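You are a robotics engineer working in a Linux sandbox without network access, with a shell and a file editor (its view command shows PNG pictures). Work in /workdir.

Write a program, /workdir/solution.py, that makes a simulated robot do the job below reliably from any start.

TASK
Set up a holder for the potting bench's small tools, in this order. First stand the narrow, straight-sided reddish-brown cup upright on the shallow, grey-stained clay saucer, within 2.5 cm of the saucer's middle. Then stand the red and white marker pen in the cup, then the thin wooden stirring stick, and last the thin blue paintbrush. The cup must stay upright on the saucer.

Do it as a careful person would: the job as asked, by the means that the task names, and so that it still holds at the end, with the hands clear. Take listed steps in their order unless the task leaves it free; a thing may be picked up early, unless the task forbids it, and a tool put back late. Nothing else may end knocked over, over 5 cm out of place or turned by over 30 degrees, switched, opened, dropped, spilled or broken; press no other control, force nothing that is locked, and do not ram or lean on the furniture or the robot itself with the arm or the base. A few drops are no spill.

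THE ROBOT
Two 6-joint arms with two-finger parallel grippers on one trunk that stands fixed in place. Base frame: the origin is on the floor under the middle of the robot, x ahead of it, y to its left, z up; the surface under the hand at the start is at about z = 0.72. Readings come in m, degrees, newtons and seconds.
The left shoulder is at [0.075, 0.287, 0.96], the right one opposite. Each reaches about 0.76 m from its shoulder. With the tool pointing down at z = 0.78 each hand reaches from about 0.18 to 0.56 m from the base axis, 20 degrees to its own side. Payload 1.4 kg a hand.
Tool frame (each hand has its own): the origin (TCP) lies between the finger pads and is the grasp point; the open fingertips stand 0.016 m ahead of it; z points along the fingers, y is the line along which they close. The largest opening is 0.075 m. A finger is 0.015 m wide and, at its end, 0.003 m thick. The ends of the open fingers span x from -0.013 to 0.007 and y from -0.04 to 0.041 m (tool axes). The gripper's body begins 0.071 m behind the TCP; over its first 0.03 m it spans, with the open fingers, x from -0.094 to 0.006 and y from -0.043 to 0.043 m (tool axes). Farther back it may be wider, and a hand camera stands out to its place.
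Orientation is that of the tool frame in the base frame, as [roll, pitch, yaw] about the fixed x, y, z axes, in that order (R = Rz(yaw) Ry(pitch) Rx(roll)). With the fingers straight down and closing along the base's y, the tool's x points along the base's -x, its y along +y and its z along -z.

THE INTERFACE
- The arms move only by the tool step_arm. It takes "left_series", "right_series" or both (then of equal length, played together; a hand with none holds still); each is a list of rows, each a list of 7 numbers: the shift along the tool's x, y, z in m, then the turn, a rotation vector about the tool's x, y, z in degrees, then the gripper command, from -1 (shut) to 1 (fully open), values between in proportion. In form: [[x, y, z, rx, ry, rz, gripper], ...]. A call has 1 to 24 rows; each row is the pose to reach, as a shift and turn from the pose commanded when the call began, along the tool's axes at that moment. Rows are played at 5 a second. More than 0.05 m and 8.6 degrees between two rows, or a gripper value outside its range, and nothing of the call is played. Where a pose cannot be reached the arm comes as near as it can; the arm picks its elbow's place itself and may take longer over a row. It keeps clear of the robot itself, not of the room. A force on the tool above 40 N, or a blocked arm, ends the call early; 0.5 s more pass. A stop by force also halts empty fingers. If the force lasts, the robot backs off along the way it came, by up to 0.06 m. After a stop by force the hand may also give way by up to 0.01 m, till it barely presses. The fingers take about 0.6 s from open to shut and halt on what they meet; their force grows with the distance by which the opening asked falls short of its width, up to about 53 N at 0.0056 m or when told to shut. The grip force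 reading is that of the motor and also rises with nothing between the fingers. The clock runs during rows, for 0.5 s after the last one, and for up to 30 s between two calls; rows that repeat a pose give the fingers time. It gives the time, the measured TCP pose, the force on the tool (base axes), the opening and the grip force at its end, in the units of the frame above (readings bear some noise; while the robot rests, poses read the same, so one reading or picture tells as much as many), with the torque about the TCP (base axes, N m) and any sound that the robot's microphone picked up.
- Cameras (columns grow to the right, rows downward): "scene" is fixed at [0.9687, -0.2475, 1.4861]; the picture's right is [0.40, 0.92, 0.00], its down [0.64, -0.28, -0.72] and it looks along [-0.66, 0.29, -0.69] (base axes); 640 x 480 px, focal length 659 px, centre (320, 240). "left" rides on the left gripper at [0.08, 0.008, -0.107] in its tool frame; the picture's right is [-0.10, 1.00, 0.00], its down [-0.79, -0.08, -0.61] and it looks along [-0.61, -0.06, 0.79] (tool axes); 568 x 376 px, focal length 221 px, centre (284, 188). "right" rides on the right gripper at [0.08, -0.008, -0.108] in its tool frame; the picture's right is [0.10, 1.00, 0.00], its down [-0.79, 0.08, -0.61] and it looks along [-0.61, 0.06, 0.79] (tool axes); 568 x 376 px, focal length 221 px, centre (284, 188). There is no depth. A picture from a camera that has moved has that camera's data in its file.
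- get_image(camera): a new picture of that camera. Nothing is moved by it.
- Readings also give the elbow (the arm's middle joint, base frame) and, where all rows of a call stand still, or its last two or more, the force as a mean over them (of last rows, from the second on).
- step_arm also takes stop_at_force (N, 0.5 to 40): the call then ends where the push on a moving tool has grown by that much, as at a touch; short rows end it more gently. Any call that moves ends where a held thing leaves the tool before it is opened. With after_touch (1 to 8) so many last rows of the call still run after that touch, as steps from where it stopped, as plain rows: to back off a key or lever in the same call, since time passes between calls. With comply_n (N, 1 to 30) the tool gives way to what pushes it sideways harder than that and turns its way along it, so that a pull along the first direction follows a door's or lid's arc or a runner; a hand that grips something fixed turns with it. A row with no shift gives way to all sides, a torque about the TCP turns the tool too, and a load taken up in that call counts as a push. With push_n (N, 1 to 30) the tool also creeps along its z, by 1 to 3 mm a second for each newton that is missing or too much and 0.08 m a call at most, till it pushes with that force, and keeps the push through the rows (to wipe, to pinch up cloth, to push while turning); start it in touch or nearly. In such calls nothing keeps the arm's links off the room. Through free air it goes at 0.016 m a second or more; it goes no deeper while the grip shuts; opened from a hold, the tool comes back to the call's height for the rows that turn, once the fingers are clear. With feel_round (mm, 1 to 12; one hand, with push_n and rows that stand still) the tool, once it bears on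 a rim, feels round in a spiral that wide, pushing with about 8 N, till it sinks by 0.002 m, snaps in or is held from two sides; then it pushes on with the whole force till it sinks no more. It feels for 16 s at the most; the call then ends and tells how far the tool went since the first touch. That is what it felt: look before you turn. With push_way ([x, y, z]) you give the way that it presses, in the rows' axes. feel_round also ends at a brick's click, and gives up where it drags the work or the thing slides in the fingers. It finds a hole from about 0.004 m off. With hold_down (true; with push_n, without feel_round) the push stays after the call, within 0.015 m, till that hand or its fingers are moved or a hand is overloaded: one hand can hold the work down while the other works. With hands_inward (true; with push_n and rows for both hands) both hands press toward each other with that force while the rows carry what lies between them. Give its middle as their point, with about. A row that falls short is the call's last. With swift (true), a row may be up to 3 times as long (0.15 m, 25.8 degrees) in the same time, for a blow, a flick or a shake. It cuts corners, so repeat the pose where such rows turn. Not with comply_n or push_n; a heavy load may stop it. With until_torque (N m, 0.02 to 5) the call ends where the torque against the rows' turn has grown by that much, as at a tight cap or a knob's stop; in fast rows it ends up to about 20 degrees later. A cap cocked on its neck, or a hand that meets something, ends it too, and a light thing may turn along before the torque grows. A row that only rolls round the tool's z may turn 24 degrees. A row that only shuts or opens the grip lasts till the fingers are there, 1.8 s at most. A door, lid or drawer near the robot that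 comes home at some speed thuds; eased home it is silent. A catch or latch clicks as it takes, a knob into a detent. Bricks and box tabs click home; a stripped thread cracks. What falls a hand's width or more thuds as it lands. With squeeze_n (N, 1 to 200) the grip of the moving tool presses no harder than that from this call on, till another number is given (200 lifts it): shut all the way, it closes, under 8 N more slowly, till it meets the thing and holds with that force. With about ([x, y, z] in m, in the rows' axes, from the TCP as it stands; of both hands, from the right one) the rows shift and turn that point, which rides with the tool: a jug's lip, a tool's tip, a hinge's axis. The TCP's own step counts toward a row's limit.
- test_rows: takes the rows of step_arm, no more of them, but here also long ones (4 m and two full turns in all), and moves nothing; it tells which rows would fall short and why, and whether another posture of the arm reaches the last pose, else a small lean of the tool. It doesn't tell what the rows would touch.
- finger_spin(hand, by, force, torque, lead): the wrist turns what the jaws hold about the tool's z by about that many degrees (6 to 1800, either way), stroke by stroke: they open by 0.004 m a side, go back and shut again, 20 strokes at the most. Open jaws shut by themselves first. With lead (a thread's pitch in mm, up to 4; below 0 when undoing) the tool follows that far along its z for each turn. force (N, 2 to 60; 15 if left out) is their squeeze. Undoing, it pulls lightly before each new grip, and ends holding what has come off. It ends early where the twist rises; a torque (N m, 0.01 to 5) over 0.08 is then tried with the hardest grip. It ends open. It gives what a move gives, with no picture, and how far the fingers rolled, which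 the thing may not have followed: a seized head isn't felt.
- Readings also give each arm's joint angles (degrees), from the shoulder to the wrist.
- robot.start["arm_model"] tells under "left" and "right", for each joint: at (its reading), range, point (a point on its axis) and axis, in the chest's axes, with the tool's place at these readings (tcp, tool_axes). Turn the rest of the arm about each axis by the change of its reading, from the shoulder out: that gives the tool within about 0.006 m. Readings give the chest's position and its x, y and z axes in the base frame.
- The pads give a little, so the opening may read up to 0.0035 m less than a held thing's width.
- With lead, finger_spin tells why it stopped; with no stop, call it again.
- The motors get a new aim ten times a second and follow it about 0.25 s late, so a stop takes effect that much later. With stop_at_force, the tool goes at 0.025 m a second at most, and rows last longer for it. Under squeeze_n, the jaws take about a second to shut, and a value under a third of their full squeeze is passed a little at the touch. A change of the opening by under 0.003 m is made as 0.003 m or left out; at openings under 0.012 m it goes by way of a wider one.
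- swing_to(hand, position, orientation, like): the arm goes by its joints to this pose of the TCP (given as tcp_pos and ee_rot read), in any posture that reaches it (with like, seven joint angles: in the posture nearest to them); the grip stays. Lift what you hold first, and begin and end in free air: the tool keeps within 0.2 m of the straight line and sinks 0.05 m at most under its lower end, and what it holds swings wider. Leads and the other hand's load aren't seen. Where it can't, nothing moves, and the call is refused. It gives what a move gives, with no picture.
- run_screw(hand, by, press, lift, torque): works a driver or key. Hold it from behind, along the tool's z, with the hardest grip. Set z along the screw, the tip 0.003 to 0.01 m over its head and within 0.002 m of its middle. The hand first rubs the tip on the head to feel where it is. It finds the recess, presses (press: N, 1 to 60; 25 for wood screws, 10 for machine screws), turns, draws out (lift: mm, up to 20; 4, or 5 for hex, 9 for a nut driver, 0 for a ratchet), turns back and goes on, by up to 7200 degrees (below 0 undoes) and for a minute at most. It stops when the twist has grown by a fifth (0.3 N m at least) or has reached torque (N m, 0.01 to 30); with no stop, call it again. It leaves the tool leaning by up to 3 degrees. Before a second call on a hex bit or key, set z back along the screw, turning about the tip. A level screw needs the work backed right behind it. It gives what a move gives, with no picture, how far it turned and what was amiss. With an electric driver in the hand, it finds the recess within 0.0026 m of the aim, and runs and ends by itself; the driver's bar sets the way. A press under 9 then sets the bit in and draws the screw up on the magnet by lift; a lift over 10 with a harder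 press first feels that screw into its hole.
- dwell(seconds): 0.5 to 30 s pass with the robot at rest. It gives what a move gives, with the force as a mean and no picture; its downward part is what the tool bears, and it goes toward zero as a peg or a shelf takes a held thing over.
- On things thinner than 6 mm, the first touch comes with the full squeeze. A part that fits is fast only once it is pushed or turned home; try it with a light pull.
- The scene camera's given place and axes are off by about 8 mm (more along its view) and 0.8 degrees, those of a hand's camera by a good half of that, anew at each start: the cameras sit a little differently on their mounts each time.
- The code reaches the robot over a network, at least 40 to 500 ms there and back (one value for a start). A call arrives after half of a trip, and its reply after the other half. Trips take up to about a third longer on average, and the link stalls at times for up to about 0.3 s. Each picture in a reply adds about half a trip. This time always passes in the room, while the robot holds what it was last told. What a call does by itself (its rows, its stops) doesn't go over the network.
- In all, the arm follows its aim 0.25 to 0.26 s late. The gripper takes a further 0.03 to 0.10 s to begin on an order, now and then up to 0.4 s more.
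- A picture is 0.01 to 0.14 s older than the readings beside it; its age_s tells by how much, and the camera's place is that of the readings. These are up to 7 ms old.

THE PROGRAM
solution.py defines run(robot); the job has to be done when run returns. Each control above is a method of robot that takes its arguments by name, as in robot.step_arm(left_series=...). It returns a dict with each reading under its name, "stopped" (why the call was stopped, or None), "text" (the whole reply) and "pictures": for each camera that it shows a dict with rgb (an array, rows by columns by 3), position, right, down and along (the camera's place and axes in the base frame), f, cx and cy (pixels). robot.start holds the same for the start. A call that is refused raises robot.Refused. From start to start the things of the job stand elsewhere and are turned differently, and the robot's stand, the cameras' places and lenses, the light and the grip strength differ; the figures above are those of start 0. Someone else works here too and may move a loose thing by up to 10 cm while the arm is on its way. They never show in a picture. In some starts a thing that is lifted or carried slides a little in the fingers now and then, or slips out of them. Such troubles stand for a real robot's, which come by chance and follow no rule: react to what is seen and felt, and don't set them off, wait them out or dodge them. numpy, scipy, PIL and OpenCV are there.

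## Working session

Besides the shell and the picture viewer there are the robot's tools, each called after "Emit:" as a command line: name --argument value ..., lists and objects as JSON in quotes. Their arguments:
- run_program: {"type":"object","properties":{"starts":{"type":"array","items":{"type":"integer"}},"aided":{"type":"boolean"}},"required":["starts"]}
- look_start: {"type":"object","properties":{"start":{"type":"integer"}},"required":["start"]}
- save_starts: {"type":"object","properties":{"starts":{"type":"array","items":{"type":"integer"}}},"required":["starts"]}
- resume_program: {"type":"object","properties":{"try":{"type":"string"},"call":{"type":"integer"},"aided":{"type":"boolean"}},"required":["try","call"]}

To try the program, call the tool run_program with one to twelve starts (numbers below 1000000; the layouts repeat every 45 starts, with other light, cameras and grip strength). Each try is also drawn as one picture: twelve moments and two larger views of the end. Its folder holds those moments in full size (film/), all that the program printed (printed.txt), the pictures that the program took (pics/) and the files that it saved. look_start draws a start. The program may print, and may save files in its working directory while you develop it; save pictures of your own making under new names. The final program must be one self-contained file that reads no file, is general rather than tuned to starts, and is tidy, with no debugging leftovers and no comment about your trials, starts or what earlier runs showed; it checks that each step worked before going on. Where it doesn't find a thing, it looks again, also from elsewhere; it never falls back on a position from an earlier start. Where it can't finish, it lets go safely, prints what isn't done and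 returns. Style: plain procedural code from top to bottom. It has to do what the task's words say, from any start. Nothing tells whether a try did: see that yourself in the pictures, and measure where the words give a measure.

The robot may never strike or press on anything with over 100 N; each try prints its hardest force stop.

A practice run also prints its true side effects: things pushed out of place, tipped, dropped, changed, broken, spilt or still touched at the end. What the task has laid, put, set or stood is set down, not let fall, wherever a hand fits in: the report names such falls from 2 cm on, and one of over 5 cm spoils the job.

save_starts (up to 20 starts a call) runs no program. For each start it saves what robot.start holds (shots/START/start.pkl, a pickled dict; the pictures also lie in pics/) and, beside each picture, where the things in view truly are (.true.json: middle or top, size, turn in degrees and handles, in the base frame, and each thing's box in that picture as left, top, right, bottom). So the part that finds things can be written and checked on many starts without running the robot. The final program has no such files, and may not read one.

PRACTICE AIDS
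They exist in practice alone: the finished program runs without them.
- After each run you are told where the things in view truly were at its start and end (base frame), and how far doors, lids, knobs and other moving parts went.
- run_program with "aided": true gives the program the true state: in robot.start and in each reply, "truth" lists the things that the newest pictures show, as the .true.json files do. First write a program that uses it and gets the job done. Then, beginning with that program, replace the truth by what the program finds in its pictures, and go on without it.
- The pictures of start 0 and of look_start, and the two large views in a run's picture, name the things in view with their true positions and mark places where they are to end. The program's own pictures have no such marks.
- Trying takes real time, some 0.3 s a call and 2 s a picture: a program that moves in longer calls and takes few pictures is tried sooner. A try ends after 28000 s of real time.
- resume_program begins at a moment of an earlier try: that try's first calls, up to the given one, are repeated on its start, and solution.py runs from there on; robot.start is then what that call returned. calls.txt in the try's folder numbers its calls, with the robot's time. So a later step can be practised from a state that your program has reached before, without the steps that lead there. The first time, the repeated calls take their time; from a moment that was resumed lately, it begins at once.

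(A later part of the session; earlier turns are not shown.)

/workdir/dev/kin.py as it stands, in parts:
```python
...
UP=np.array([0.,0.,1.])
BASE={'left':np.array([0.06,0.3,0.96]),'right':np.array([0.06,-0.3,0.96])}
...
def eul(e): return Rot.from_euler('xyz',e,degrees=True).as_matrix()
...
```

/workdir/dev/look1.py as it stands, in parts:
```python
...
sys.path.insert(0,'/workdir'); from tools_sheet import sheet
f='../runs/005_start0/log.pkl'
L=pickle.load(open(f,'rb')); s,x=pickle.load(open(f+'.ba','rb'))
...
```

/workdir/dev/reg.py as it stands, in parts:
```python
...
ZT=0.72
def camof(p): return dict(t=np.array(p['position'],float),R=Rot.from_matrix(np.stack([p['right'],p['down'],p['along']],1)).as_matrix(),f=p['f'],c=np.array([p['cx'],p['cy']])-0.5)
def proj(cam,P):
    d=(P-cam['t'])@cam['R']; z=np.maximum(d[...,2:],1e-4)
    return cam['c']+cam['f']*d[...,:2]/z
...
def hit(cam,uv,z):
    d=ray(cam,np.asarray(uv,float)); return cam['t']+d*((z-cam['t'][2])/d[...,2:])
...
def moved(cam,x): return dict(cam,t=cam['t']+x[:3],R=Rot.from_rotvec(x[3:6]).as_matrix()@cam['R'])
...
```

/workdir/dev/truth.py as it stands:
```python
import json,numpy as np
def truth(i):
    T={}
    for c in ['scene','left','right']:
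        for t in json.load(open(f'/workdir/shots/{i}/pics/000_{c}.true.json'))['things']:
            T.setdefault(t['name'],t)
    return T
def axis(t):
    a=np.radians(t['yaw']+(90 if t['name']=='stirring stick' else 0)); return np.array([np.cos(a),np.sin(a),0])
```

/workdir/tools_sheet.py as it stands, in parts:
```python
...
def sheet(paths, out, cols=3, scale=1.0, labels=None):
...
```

View /workdir/tmp/a.png

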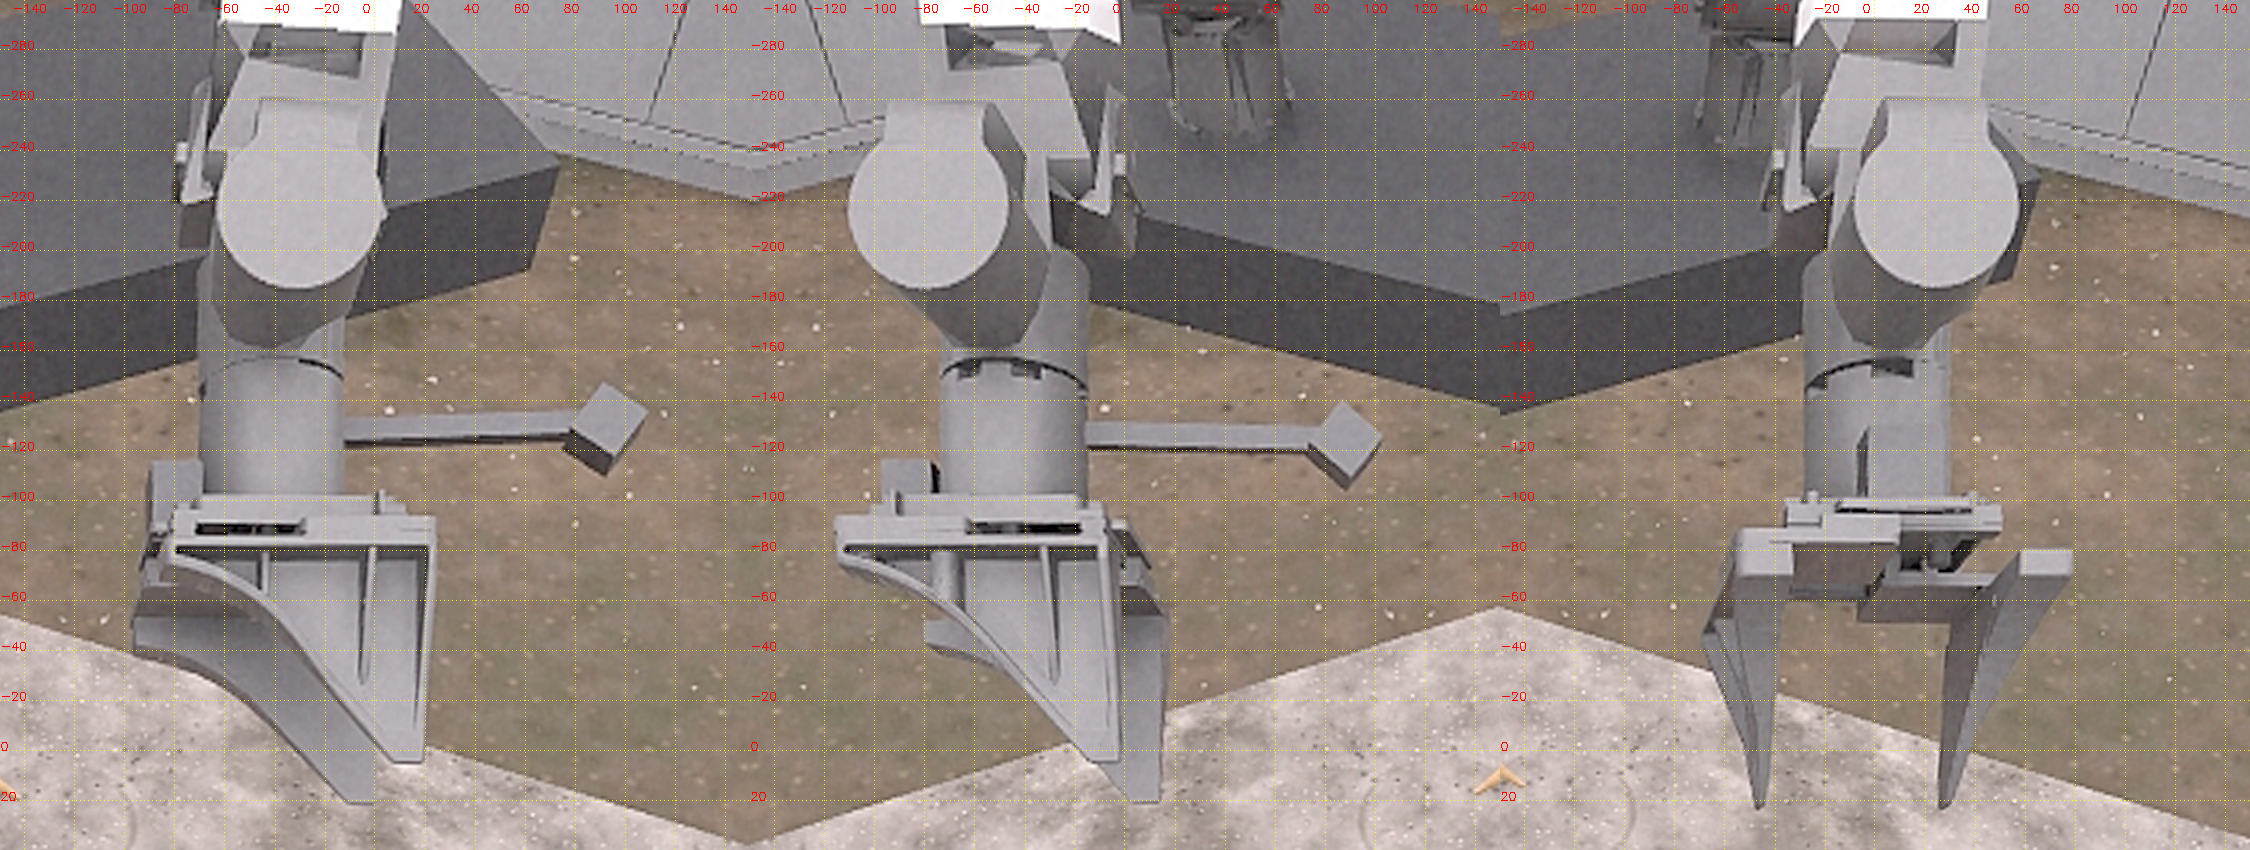

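View /workdir/tmp/b.png

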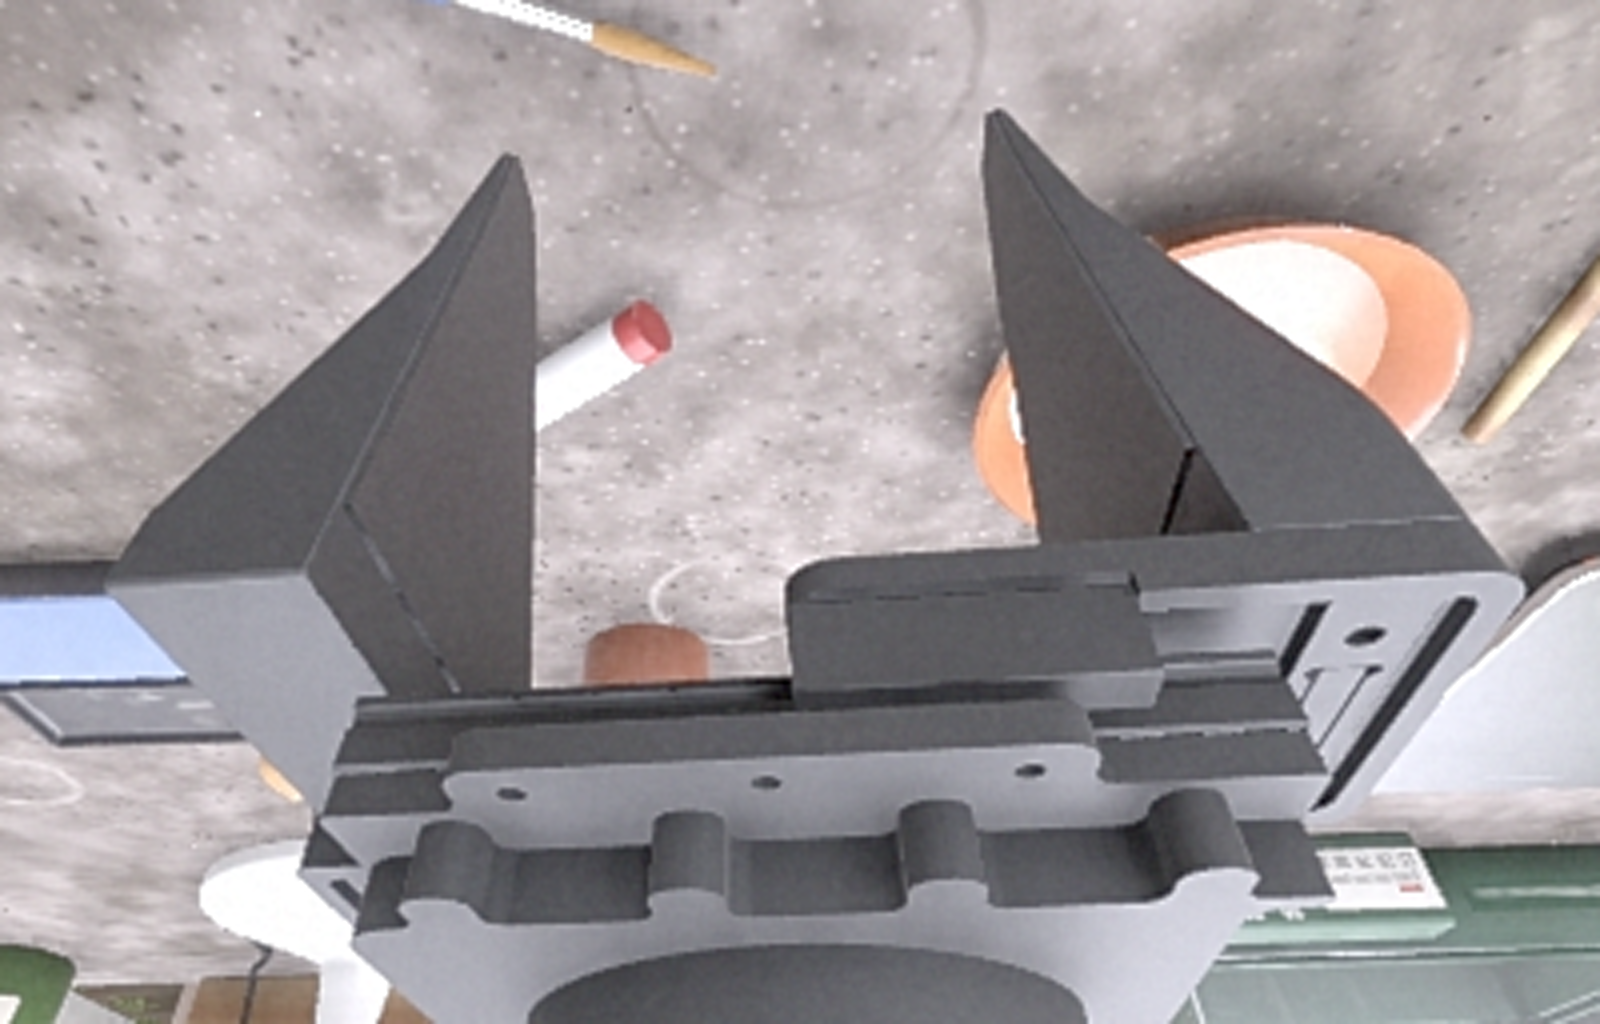

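```bash
cd /workdir/dev; cat > col1.py <<'E'
from reg import *
import json
sys.path.insert(0,'/workdir'); from tools_sheet import sheet
names=['stick cup','clay saucer','marker pen','stirring stick','art brush','rubber stamp','dial','ink pad','ALL']
H={n:np.zeros((300,300)) for n in names}
wb=[]
for i in range(60):
    s=pickle.load(open(f'/workdir/shots/{i}/start.pkl','rb'))
    for c in ['scene','left','right']:
        rgb=s['pictures'][c]['rgb']
        f=cv2.GaussianBlur(rgb.astype(np.float32),(0,0),0.6)+8
        l=np.log(f); a=l[...,0]-l[...,1]; b=l[...,2]-l[...,1]; g=f.mean(2)
        sel=(g>100)&(g<210); a0,b0=np.median(a[sel]),np.median(b[sel]); wb.append((a0,b0,np.median(g[sel])))
        a=a-a0;b=b-b0
        for t in json.load(open(f'/workdir/shots/{i}/pics/000_{c}.true.json'))['things']+[dict(name='ALL',box=[0,0,640,480])]:
            if t['name'] in H and 'box' in t:
                x0,y0,x1,y1=t['box']; sl=np.s_[max(y0,0):y1,max(x0,0):x1]; k=g[sl]>50
                H[t['name']]+=np.histogram2d(b[sl][k],a[sl][k],300,[[-1.5,1.5],[-1.2,1.8]])[0]
        if c!='scene' and i<12:
            h=c; p,R=np.array(s[h+'_tcp_pos']),eul(s[h+'_ee_rot']); cam=camof(s['pictures'][c])
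            print(i,h,(R.T@(cam['t']-p)).round(4),Rot.from_matrix(R.T@cam['R']).as_rotvec(degrees=True).round(1))
ims=[]
for n in names:
    h=np.log1p(H[n]); im=cv2.applyColorMap((255*h/h.max()).astype(np.uint8),cv2.COLORMAP_TURBO); im=cv2.resize(im,None,fx=1.6,fy=1.6)
    for v in np.arange(-1,1.6,0.5):
        im[::3,int((v+1.2)*160)]=255; 
        if v<1.5: im[int((v+1.5)*160),::3]=255
    ims.append(im)
sheet(ims,'../tmp/a.png',3,1,names)
wb=np.array(wb); print(np.percentile(wb,[0,2,10,50,90,98,100],axis=0).round(2))
E
python3 col1.py
```

```text
0 left [ 0.081   0.0082 -0.1071] [-28.5 -31.4  91.6]
0 right [ 0.0796 -0.0089 -0.1085] [-30.7 -27.7  80.9]
1 left [ 0.0805  0.0083 -0.1075] [-28.3 -31.4  91.7]
1 right [ 0.0792 -0.0091 -0.1084] [-30.5 -27.6  81. ]
2 left [ 0.0808  0.0079 -0.1076] [-28.6 -31.4  91.7]
2 right [ 0.0793 -0.0089 -0.1082] [-30.7 -27.8  81. ]
3 left [ 0.0808  0.0082 -0.1076] [-28.5 -31.3  91.8]
3 right [ 0.0796 -0.0089 -0.1085] [-30.5 -27.7  81.1]
4 left [ 0.0808  0.0081 -0.1074] [-28.5 -31.4  91.7]
4 right [ 0.0792 -0.0087 -0.1084] [-30.6 -27.7  81.1]
5 left [ 0.0806  0.008  -0.1076] [-28.5 -31.4  91.7]
5 right [ 0.0794 -0.009  -0.1084] [-30.7 -27.7  81.1]
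6 left [ 0.0806  0.0083 -0.1072] [-28.5 -31.6  91.7]
6 right [ 0.0794 -0.0089 -0.1081] [-30.7 -27.8  81.1]
7 left [ 0.0805  0.008  -0.1074] [-28.4 -31.3  91.7]
7 right [ 0.0796 -0.0091 -0.1084] [-30.6 -27.6  81.1]
8 left [ 0.0806  0.0081 -0.1075] [-28.4 -31.3  91.8]
8 right [ 0.079  -0.0086 -0.1086] [-30.5 -27.7  81.1]
9 left [ 0.0809  0.0082 -0.1074] [-28.6 -31.4  91.7]
9 right [ 0.0796 -0.0087 -0.1084] [-30.6 -27.7  81. ]
10 left [ 0.0806  0.0082 -0.1075] [-28.4 -31.5  91.8]
10 right [ 0.0795 -0.009  -0.1084] [-30.6 -27.8  81.2]
11 left [ 0.081   0.0082 -0.1078] [-28.3 -31.4  91.7]
11 right [ 0.0796 -0.009  -0.1083] [-30.6 -27.8  81.1]
[[-2.3000e-01 -1.0000e-01  1.1322e+02]
 [ 3.0000e-02 -1.0000e-01  1.2860e+02]
 [ 5.0000e-02 -7.0000e-02  1.3765e+02]
 [ 9.0000e-02 -4.0000e-02  1.4778e+02]
 [ 1.2000e-01  0.0000e+00  1.5922e+02]
 [ 1.7000e-01  2.0000e-02  1.6592e+02]
 [ 1.9000e-01  1.2000e-01  1.7940e+02]]
```

View /workdir/tmp/a.png

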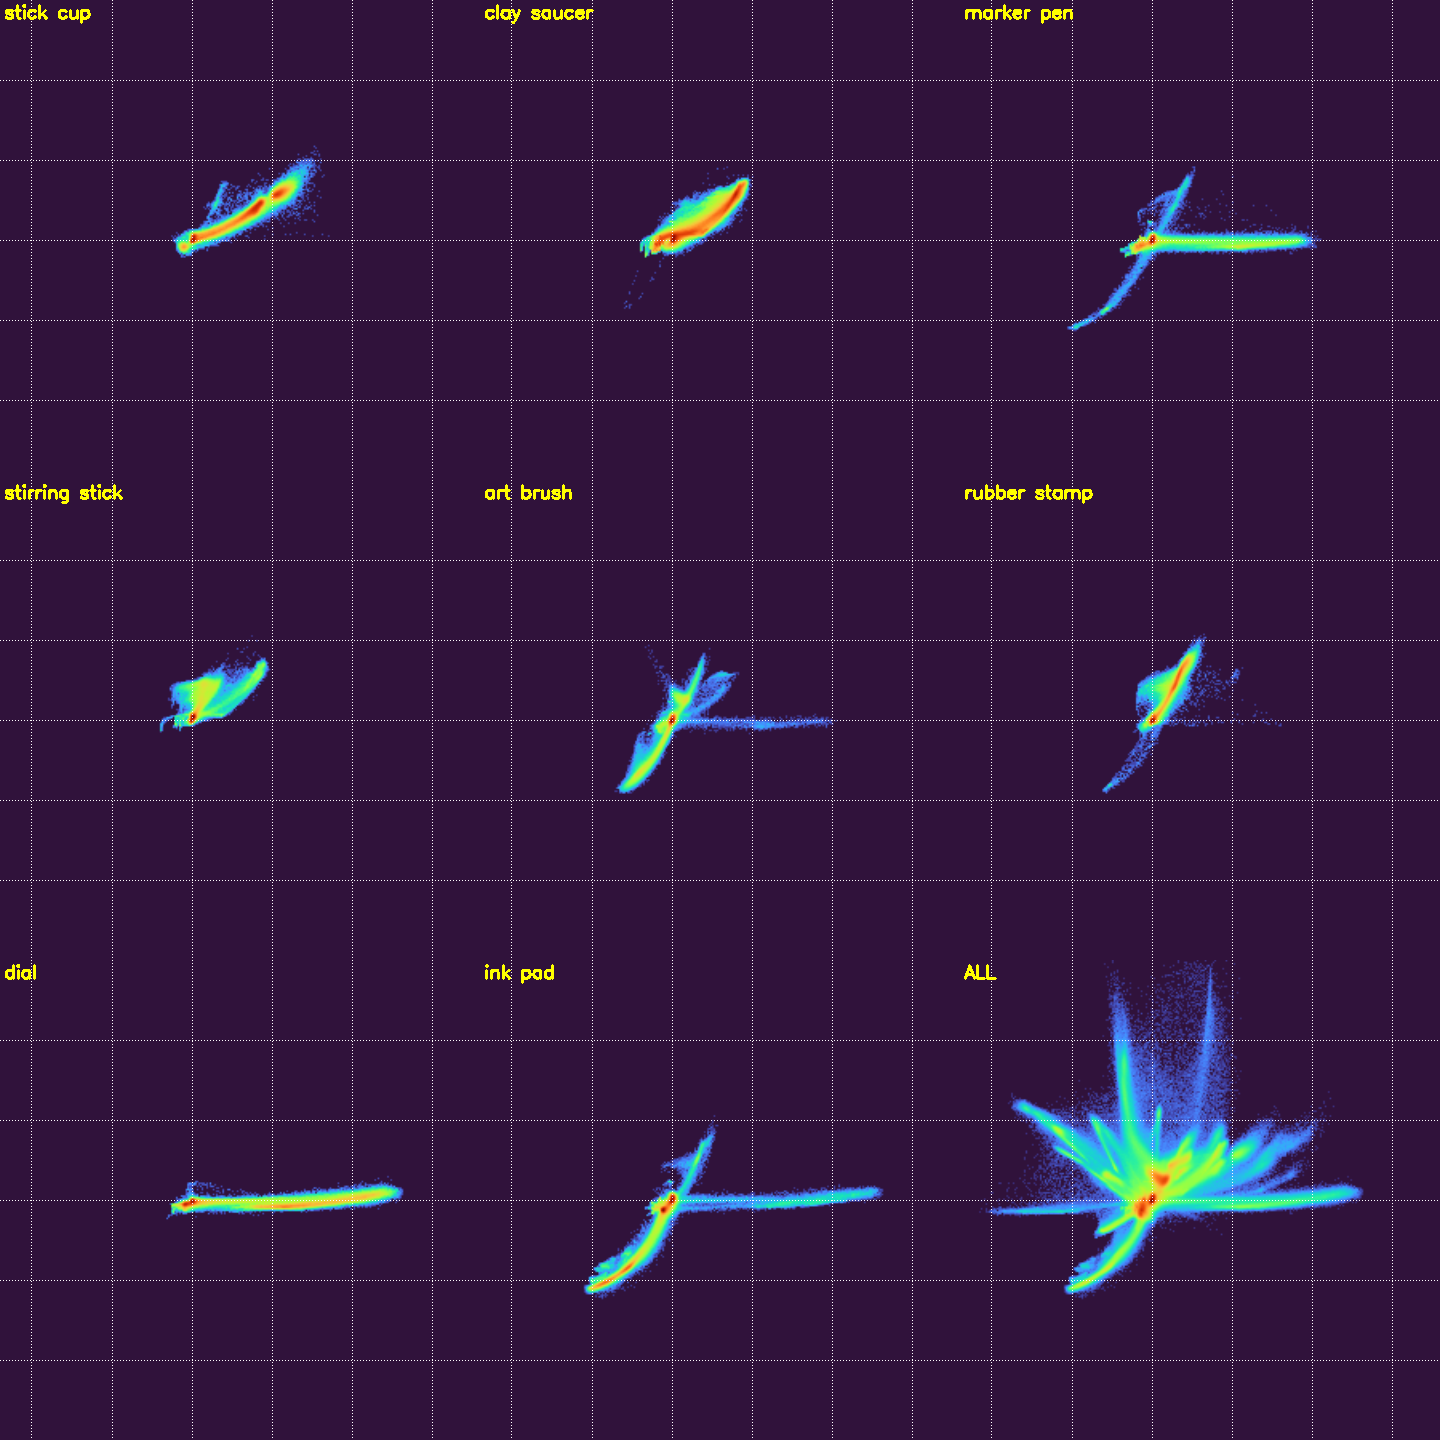

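```bash
cd /workdir/dev; cat > fing.py <<'E'
from reg import *
from scipy.ndimage import map_coordinates
from scipy.sparse import lil_matrix
sys.path.insert(0,'/workdir'); from tools_sheet import sheet
D=[]
for i in range(60):
    s=pickle.load(open(f'/workdir/shots/{i}/start.pkl','rb'))
    for h in BASE:
        p,R=np.array(s[h+'_tcp_pos']),eul(s[h+'_ee_rot']); cam=camof(s['pictures'][h])
        cam=dict(cam,t=R.T@(cam['t']-p),R=R.T@cam['R'])
        g=cv2.GaussianBlur(s['pictures'][h]['rgb'].astype(np.float32).mean(2),(0,0),0.7)
        D.append(dict(i=i,h=h,cam=cam,g=g,lg=np.log(g+8),w=s[h+'_grip_width'],rgb=s['pictures'][h]['rgb']))
ZO=np.array([14,10,5,0,-6,-12,-18,-24,-30,-36,-42,-48,-54])*1e-3
XI=np.array([-8,-11,-15,-20,-25,-30,-36,-42,-48])*1e-3
m0=np.r_[np.interp(-ZO,[-0.016,0.02,0.06],[0.003,0.011,0.028]),np.interp(-XI,[0.005,0.05],[0.016,-0.036]),0.016,0.016]
def model(m,w):
    P=[];N=[]
    for sg in (1,-1):
        for z,t in zip(ZO,m): P.append([0.006,sg*(w/2+t),z]); N.append([0,sg,0.3])
        for x,z in zip(XI,m[len(ZO):]): P.append([x,sg*w/2,z]); N.append([0,-sg,0])
        P.append([0.006,sg*(w/2+0.0015),m[-1]]); N.append([0.6,0,0.8])
    return np.array(P),np.array(N,float)
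def probes(cam,P,N):
    a=proj(cam,P); n=proj(cam,P+1e-4*N)-a; return a,n/np.linalg.norm(n,axis=1,keepdims=True)
def samp(g,uv): return map_coordinates(g,[uv[...,1],uv[...,0]],order=1,mode='nearest')
def coarse(d,m):
    P,N=model(m,d['w']); a,n=probes(d['cam'],P,N); best=(-9,None); rng=np.random.default_rng(0); mu=np.zeros(3)
    for sig,de in [(0.005,3),(0.002,2),(0.001,1.5)]:
        X=mu+rng.normal(size=(1500,3))*sig
        uv=proj(d['cam'],P[None]-X[:,None]); sc=np.clip(samp(d['lg'],uv+de*n)-samp(d['lg'],uv-de*n),-0.2,0.6).mean(1)
        mu=X[np.argsort(-sc)[:10]].mean(0)
    return mu,sc.max()
m=m0.copy(); X=np.zeros((len(D),6))
for k,d in enumerate(D): X[k,:3],d['s']=coarse(d,m)
good=[k for k,d in enumerate(D) if d['s']>0.3]; print(len(good),np.percentile([d['s'] for d in D],[0,10,50,90]))
for it,rad in enumerate([5,4,3,2,2]):
    obs=[]
    for k in good:
        d=D[k]; P,N=model(m,d['w']); a,n=probes(moved(d['cam'],X[k]),P,N)
        o=np.arange(-rad,rad+.01,0.1); uv=a[:,None]+o[None,:,None]*n[:,None]
        c=samp(d['lg'],uv+n[:,None])-samp(d['lg'],uv-n[:,None]); c2=samp(d['g'],uv+n[:,None])-samp(d['g'],uv-n[:,None]); j=c2.argmax(1); r=np.arange(len(j))
        obs.append((uv[r,j],n,(c[r,j]>0.25)&(j>0)&(j<len(o)-1)))
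    nm=len(m); npt=len(obs[0][1])
    def res(x):
        out=[]
        for n_,(k,(uv,n,ok)) in enumerate(zip(good,obs)):
            y=x[nm+6*n_:nm+6*n_+6]; P,_=model(x[:nm],D[k]['w'])
            out+= [((proj(moved(D[k]['cam'],y),P)-uv)*n).sum(1)*ok/0.3, y/np.r_[[0.004]*3,[0.006]*3]]
        return np.concatenate(out+[(x[nm-2:nm]-0.016)/0.0001])
    S=lil_matrix((len(good)*(npt+6)+2,nm+6*len(good))); S[:,:nm]=1
    for n_ in range(len(good)): S[n_*(npt+6):(n_+1)*(npt+6),nm+6*n_:nm+6*n_+6]=1
    sol=least_squares(res,np.r_[m,X[good].ravel()],jac_sparsity=S,loss='soft_l1',x_scale=0.001,max_nfev=12)
    m=sol.x[:nm]; X[good]=sol.x[nm:].reshape(-1,6)
    print(it,np.median(abs(sol.fun))*0.3)
print('outer',list(zip((ZO*1000).round(),(m[:len(ZO)]*1000).round(1)))); print('inner',list(zip(XI*1000,(m[len(ZO):]*1000).round(1))))
for h in BASE:
    k=[k for k in good if D[k]['h']==h]; print(h,(X[k,:3].mean(0)*1000).round(1),(X[k,:3].std(0)*1000).round(1),np.degrees(X[k,3:].mean(0)).round(2),np.degrees(X[k,3:].std(0)).round(2))
print((X[:2,:3]*1000).round(1),np.degrees(X[:2,3:]).round(2))
ims=[]
for k in [0,1,26,27]:
    d=D[k]; im=cv2.resize(d['rgb'][120:300,110:500,::-1],None,fx=2.4,fy=2.4,interpolation=cv2.INTER_CUBIC)
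    for u,v in proj(moved(d['cam'],X[k]),model(m,d['w'])[0]): cv2.circle(im,(int((u-110+.5)*2.4),int((v-120+.5)*2.4)),1,(0,255,0),-1)
    ims.append(im)
sheet(ims,'../tmp/a.png',2)
E
time python3 fing.py
```

```text
120 [0.33390078 0.43239871 0.49849351 0.52391602]
0 0.24001088867368836
1 0.20598115952731
2 0.181773697108545
3 0.16906655600938544
4 0.17397407834992773
outer [(np.float64(14.0), np.float64(2.0)), (np.float64(10.0), np.float64(2.6)), (np.float64(5.0), np.float64(3.5)), (np.float64(0.0), np.float64(4.4)), (np.float64(-6.0), np.float64(5.5)), (np.float64(-12.0), np.float64(6.7)), (np.float64(-18.0), np.float64(9.1)), (np.float64(-24.0), np.float64(11.7)), (np.float64(-30.0), np.float64(14.2)), (np.float64(-36.0), np.float64(16.7)), (np.float64(-42.0), np.float64(19.2)), (np.float64(-48.0), np.float64(21.5)), (np.float64(-54.0), np.float64(23.6))]
inner [(np.float64(-8.0), np.float64(15.1)), (np.float64(-11.0), np.float64(11.6)), (np.float64(-15.0), np.float64(7.2)), (np.float64(-20.0), np.float64(0.9)), (np.float64(-25.0), np.float64(-6.7)), (np.float64(-30.0), np.float64(-14.4)), (np.float64(-36.00000000000001), np.float64(-23.8)), (np.float64(-42.0), np.float64(-32.8)), (np.float64(-48.0), np.float64(-40.7))]
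left [-2.4  0.1  1.9] [3.5 2.8 4.9] [0.08 0.12 0.12] [0.33 0.24 0.29]
right [-1.   0.8  3.2] [4.5 3.1 4.6] [-0.06  0.11 -0.09] [0.32 0.27 0.24]
[[-7.8 -4.  -0.3]
 [-4.2  0.8 -1. ]] [[-0.18 -0.03  0.11]
 [-0.39  0.13  0.02]]
real	0m20.238s
user	0m18.834s
sys	0m0.751s
```

View /workdir/tmp/a.png

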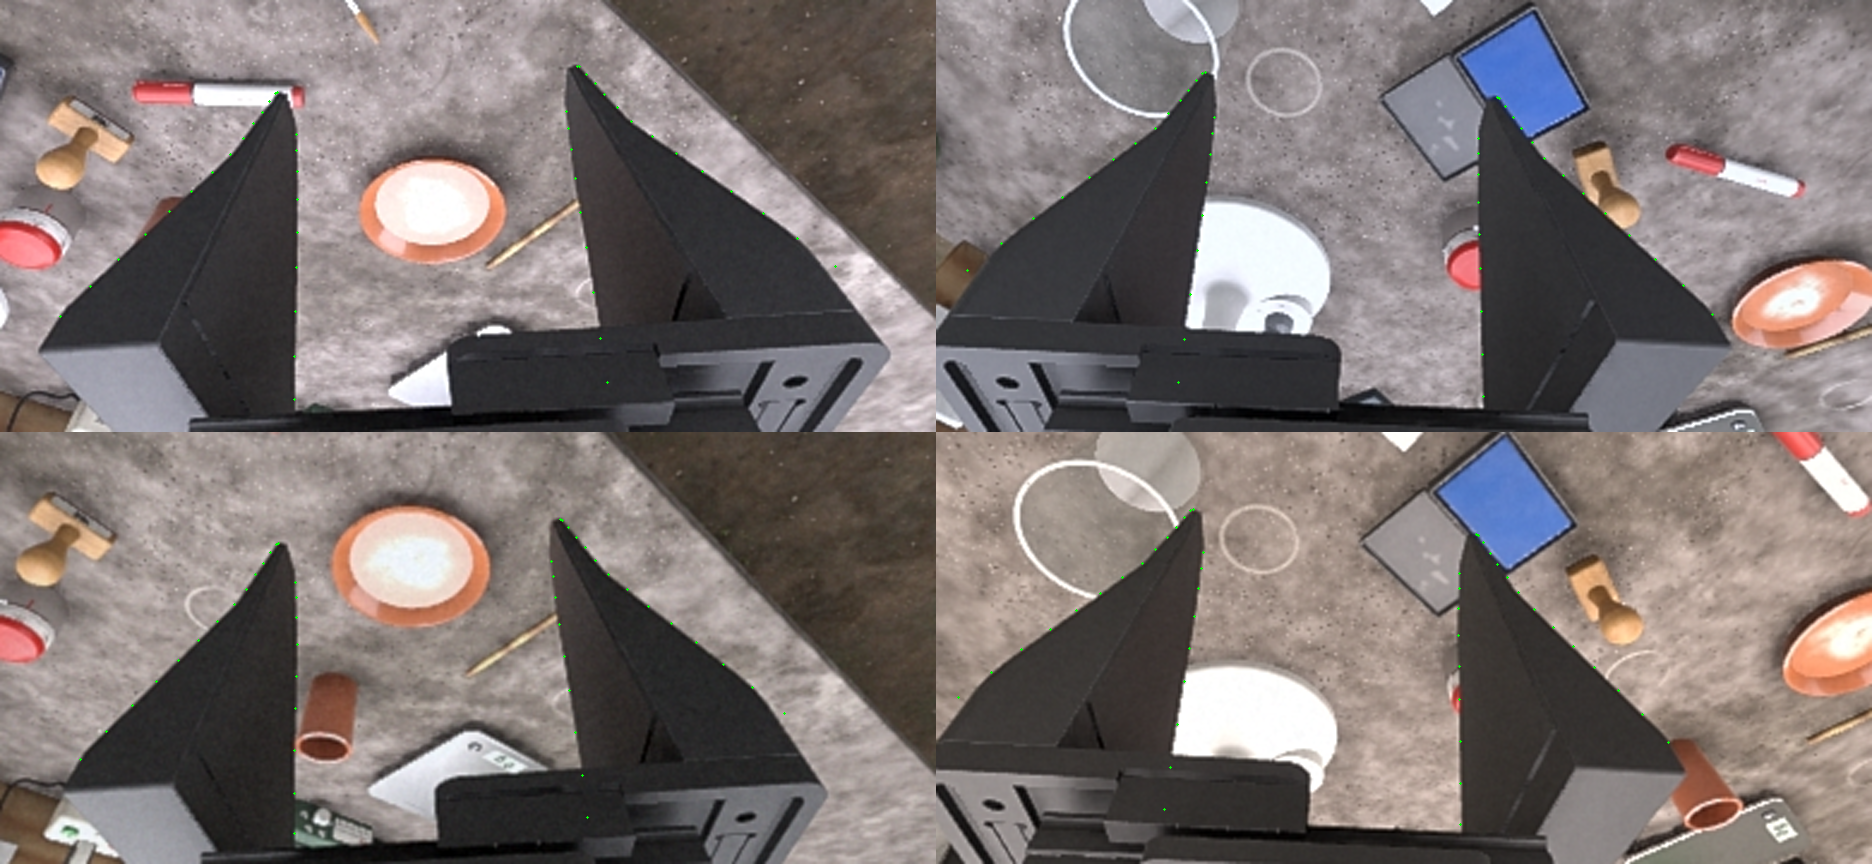

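```bash
cd /workdir/dev; python3 - <<'E'
s=open('fing.py').read()
s=s.replace("ZO=np.array([14,10,5,0,-6,-12,-18,-24,-30,-36,-42,-48,-54])","ZO=np.array([14,8,0,-11,-20,-32,-44])").replace("XI=np.array([-8,-11,-15,-20,-25,-30,-36,-42,-48])","XI=np.array([-8,-12,-16,-20,-27,-34])")
s=s.replace("[0.016,-0.036]),0.016,0.016]","[0.016,-0.036]),0.0008,0.002]")
s=s.replace("P.append([x,sg*w/2,z])","P.append([x,sg*(w/2+m[-2]),z])").replace("P.append([0.006,sg*(w/2+0.0015),m[-1]])","P.append([0.006,sg*(w/2+m[-1]),0.016])")
s=s.replace("return np.concatenate(out+[(x[nm-2:nm]-0.016)/0.0001])","return np.concatenate(out+[(x[nm-2:nm]-[0.0008,0.002])/0.0001])")
s=s.replace("    print(it,np.median","    print('mean',X[good].mean(0)*1000); X[good]-=X[good].mean(0)\n    print(it,np.median")
s=s.replace("[5,4,3,2,2]","[5,4,3,2,2,2,2]")
open('fing.py','w').write(s)
E
python3 fing.py | sed 's/np.float64//g'
```

```text
120 [0.391882   0.51251668 0.57267427 0.59403474]
mean [-0.03167394  0.38170313  1.65341811  0.16494357  0.101333   -0.53064592]
0 0.16939602326337017
mean [-0.22791826  0.22201806  1.86051247 -0.55066036  0.56317308 -1.02133448]
1 0.1685840919361526
mean [-0.60960879  0.15809702  2.49162099 -1.09755648  0.79551779 -1.12681615]
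2 0.15989178687605496
mean [ 0.44020279  0.23870766  0.82091552 -0.62609921  0.22079485 -0.25635663]
3 0.12946269172164068
mean [-0.29685826  0.12423863  1.99809534 -1.18309036  0.51477266 -1.15140285]
4 0.15735518253628558
mean [-0.35515975  0.04245902  2.12686004 -1.79638207  0.58950846 -1.20392228]
5 0.1424709025710718
mean [-0.25419832 -0.0923465   1.93619814 -2.05968067  0.4672778  -1.29049342]
6 0.13854585254118007
outer [((14.0), (2.3)), ((8.0), (3.2)), ((0.0), (4.6)), ((-11.0), (6.5)), ((-20.0), (9.8)), ((-32.0), (14.7)), ((-44.0), (19.6))]
inner [((-8.0), (12.3)), ((-12.0), (7.8)), ((-16.0), (3.3)), ((-20.0), (-1.9)), ((-27.0), (-12.7)), ((-34.0), (-23.4))]
left [-0.6 -0.6 -0.5] [3.4 2.4 5. ] [ 0.01 -0.03  0.04] [0.24 0.18 0.26]
right [0.6 0.6 0.5] [4.5 2.9 4.5] [-0.01  0.03 -0.04] [0.29 0.24 0.22]
[[-6.3 -4.  -3. ]
 [-2.3  0.5 -3.3]] [[-0.04 -0.1   0.19]
 [-0.35 -0.12  0.01]]
```

```bash
cd /workdir/dev; python3 - <<'E'
s=open('fing.py').read()
s=s.replace("[0.016,-0.036]),0.0008,0.002]","[0.016,-0.036]),0.0005,0.015]").replace("P.append([0.006,sg*(w/2+m[-1]),0.016])","P.append([0.006,sg*(w/2+0.0015),m[-1]])").replace("(x[nm-2:nm]-[0.0008,0.002])/0.0001","(x[nm-2:nm]-[0.0005,0.015])/[0.0001,0.01]").replace("ZO=np.array([14,8","ZO=np.array([12,7")
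open('fing.py','w').write(s)
E
python3 fing.py | sed 's/np.float64//g' | tail -9
cat > look2.py <<'E'
from reg import *
from truth import *
f='../runs/005_start0/log.pkl'
L=pickle.load(open(f,'rb')); s,x=pickle.load(open(f+'.ba','rb')); sc,V=pickle.load(open(f+'.reg','rb'))
T=truth(0); rows=[]
for nm,idx in [('art brush',[1,2,7,22]),('marker pen',[1,4,20]),('stirring stick',[9,12,17])]:
  for i,h,c0,c,uv,suv in V:
    if i not in idx: continue
    P=hit(s,suv,ZT); so=least_squares(lambda y:((hit(moved(c,y),uv,ZT)-P)[:,:2]/0.0004).ravel(),np.zeros(6),loss='soft_l1',x_scale=0.003); c=moved(c,so.x)
    u=axis(T[nm]); v=np.cross(UP,u)
    a,b=np.meshgrid(np.arange(-0.13,0.13,0.00015),np.arange(-0.012,0.012,0.00015))
    q=proj(c,np.array(T[nm]['centre'])+a[...,None]*u+b[...,None]*v).astype(np.float32)
    im=cv2.remap(L[i]['pics'][h]['rgb'][:,:,::-1].copy(),q[...,0],q[...,1],cv2.INTER_CUBIC)
    for t in range(-120,130,10):
        k=int((t/1000+0.13)/0.00015); im[:14,k]=(0,255,255); im[-14:,k]=(0,255,255); cv2.putText(im,str(t),(k+2,12),0,0.4,(0,0,0),1)
    rows.append(im)
cv2.imwrite('../tmp/a.png',np.vstack(rows))
E
python3 look2.py
```

```text
mean [-0.85818207  0.12157636  2.07678783 -1.80571124  0.46175268 -0.71403311]
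6 0.15748222569499967
outer [((12.0), (2.4)), ((7.0), (3.3)), ((0.0), (4.5)), ((-11.0), (6.4)), ((-20.0), (9.7)), ((-32.0), (14.6)), ((-44.0), (19.5))]
inner [((-8.0), (12.6)), ((-12.0), (8.2)), ((-16.0), (3.7)), ((-20.0), (-1.5)), ((-27.0), (-12.4)), ((-34.0), (-23.1))]
left [-0.6 -0.6 -0.6] [3.5 2.6 5.1] [ 0.01 -0.02  0.04] [0.25 0.21 0.3 ]
right [0.6 0.6 0.6] [4.5 2.9 4.5] [-0.01  0.02 -0.04] [0.3  0.2  0.19]
[[-6.6 -3.6 -3. ]
 [-2.4  0.  -3.9]] [[ 0.01  0.08  0.38]
 [-0.44  0.04 -0.12]]
```

View /workdir/tmp/a.png

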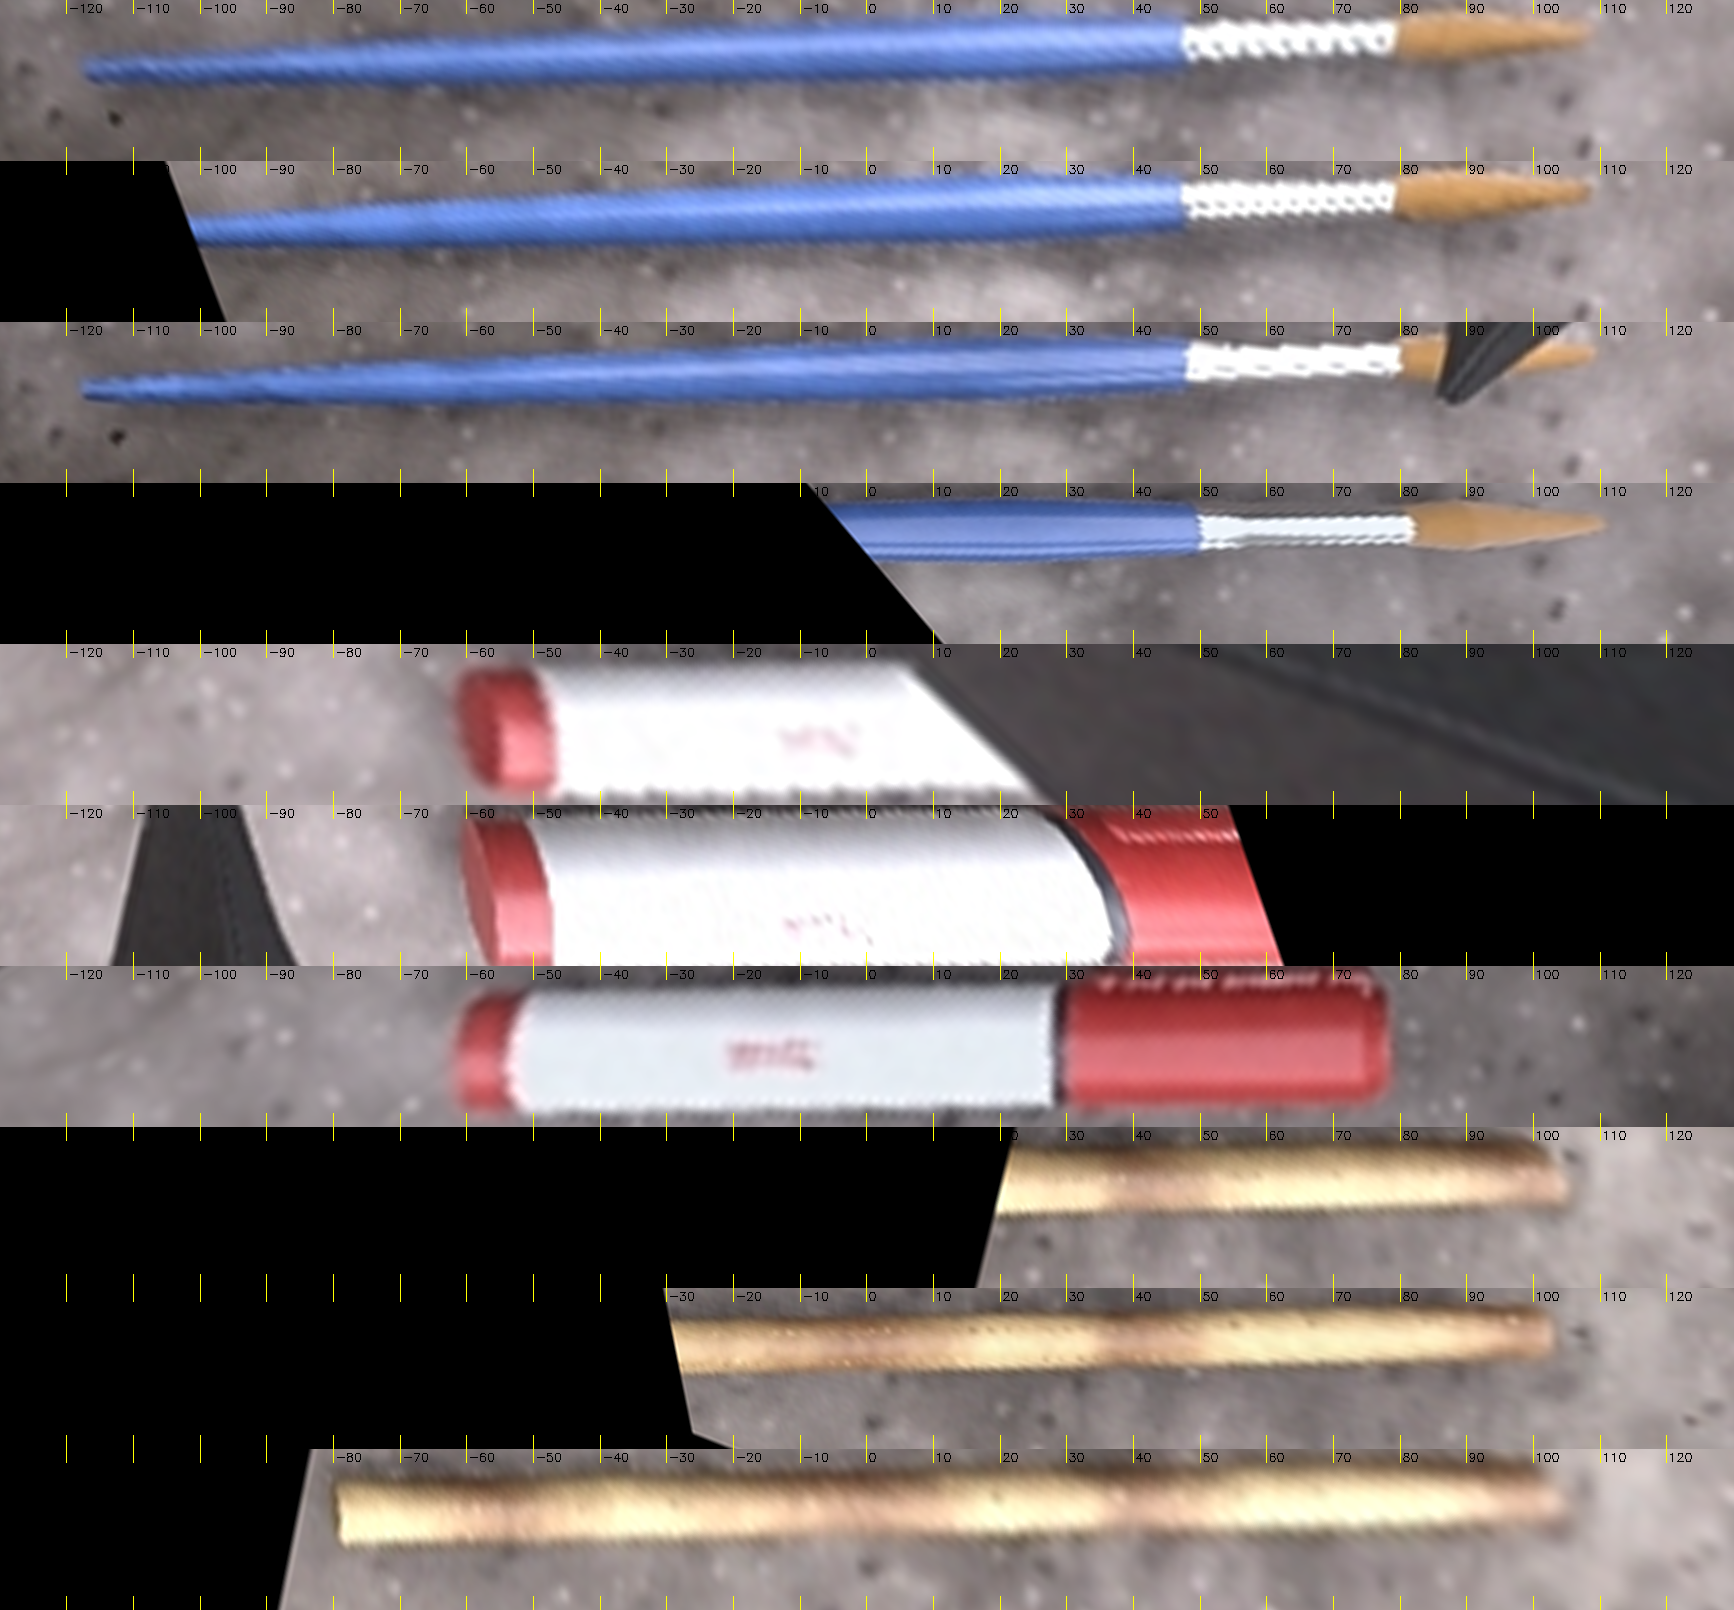

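```bash
cd /workdir/dev; sed -i 's/P.append(\[0.006,/P.append([0.007,/g; s/for it,rad in enumerate(\[5,4,3,2,2,2,2\])/for it,rad in enumerate([5,4,3,2,2,2])/' fing.py
python3 - <<'E'
s=open('fing.py').read()
s=s.replace("return np.concatenate(out+[(x[nm-2:nm]-[0.0005,0.015])/[0.0001,0.01]])","return np.concatenate(out+[(x[nm-2:nm]-[0.0005,0.015])/[0.001,0.01]])")
s=s.replace("    print(it,np.median","    m=least_squares(lambda mm:res(np.r_[mm,X[good].ravel()]),m,loss='soft_l1',x_scale=0.001).x; print(m[-2:],np.median(abs(res(np.r_[m,X[good].ravel()])))*.3)\n    print(it,np.median")
open('fing.py','w').write(s)
E
python3 fing.py | sed 's/np.float64//g' | tail -15
```

```text
[-0.00083677  0.01253101] 0.4919735904295359
3 0.16933772051753015
mean [-0.26401113  0.42485686  1.16597193  0.77676171  0.17784164 -0.26884561]
[-5.16436015e-05  1.25393127e-02] 0.5119671362576681
4 0.18296914625037586
mean [-1.49273438  0.04088277  2.86010804 -1.30724056  0.46739467 -2.17198854]
[-0.00075502  0.0125045 ] 0.49609961702374883
5 0.16906198304268746
outer [((12.0), (2.2)), ((7.0), (3.1)), ((0.0), (4.3)), ((-11.0), (6.3)), ((-20.0), (9.4)), ((-32.0), (14.4)), ((-44.0), (19.5))]
inner [((-8.0), (6.8)), ((-12.0), (2.3)), ((-16.0), (-2.1)), ((-20.0), (-8.1)), ((-27.0), (-18.9)), ((-34.0), (-29.8))]
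left [-0.7 -0.7 -0.7] [3.5 2.6 4.9] [0.03 0.01 0.08] [0.32 0.2  0.28]
right [0.7 0.7 0.7] [4.4 2.7 4.5] [-0.03 -0.01 -0.08] [0.32 0.24 0.23]
[[-6.7 -4.3 -3.5]
 [-2.   0.8 -3.3]] [[-0.1   0.2   0.2 ]
 [-0.35 -0.17  0.1 ]]
```

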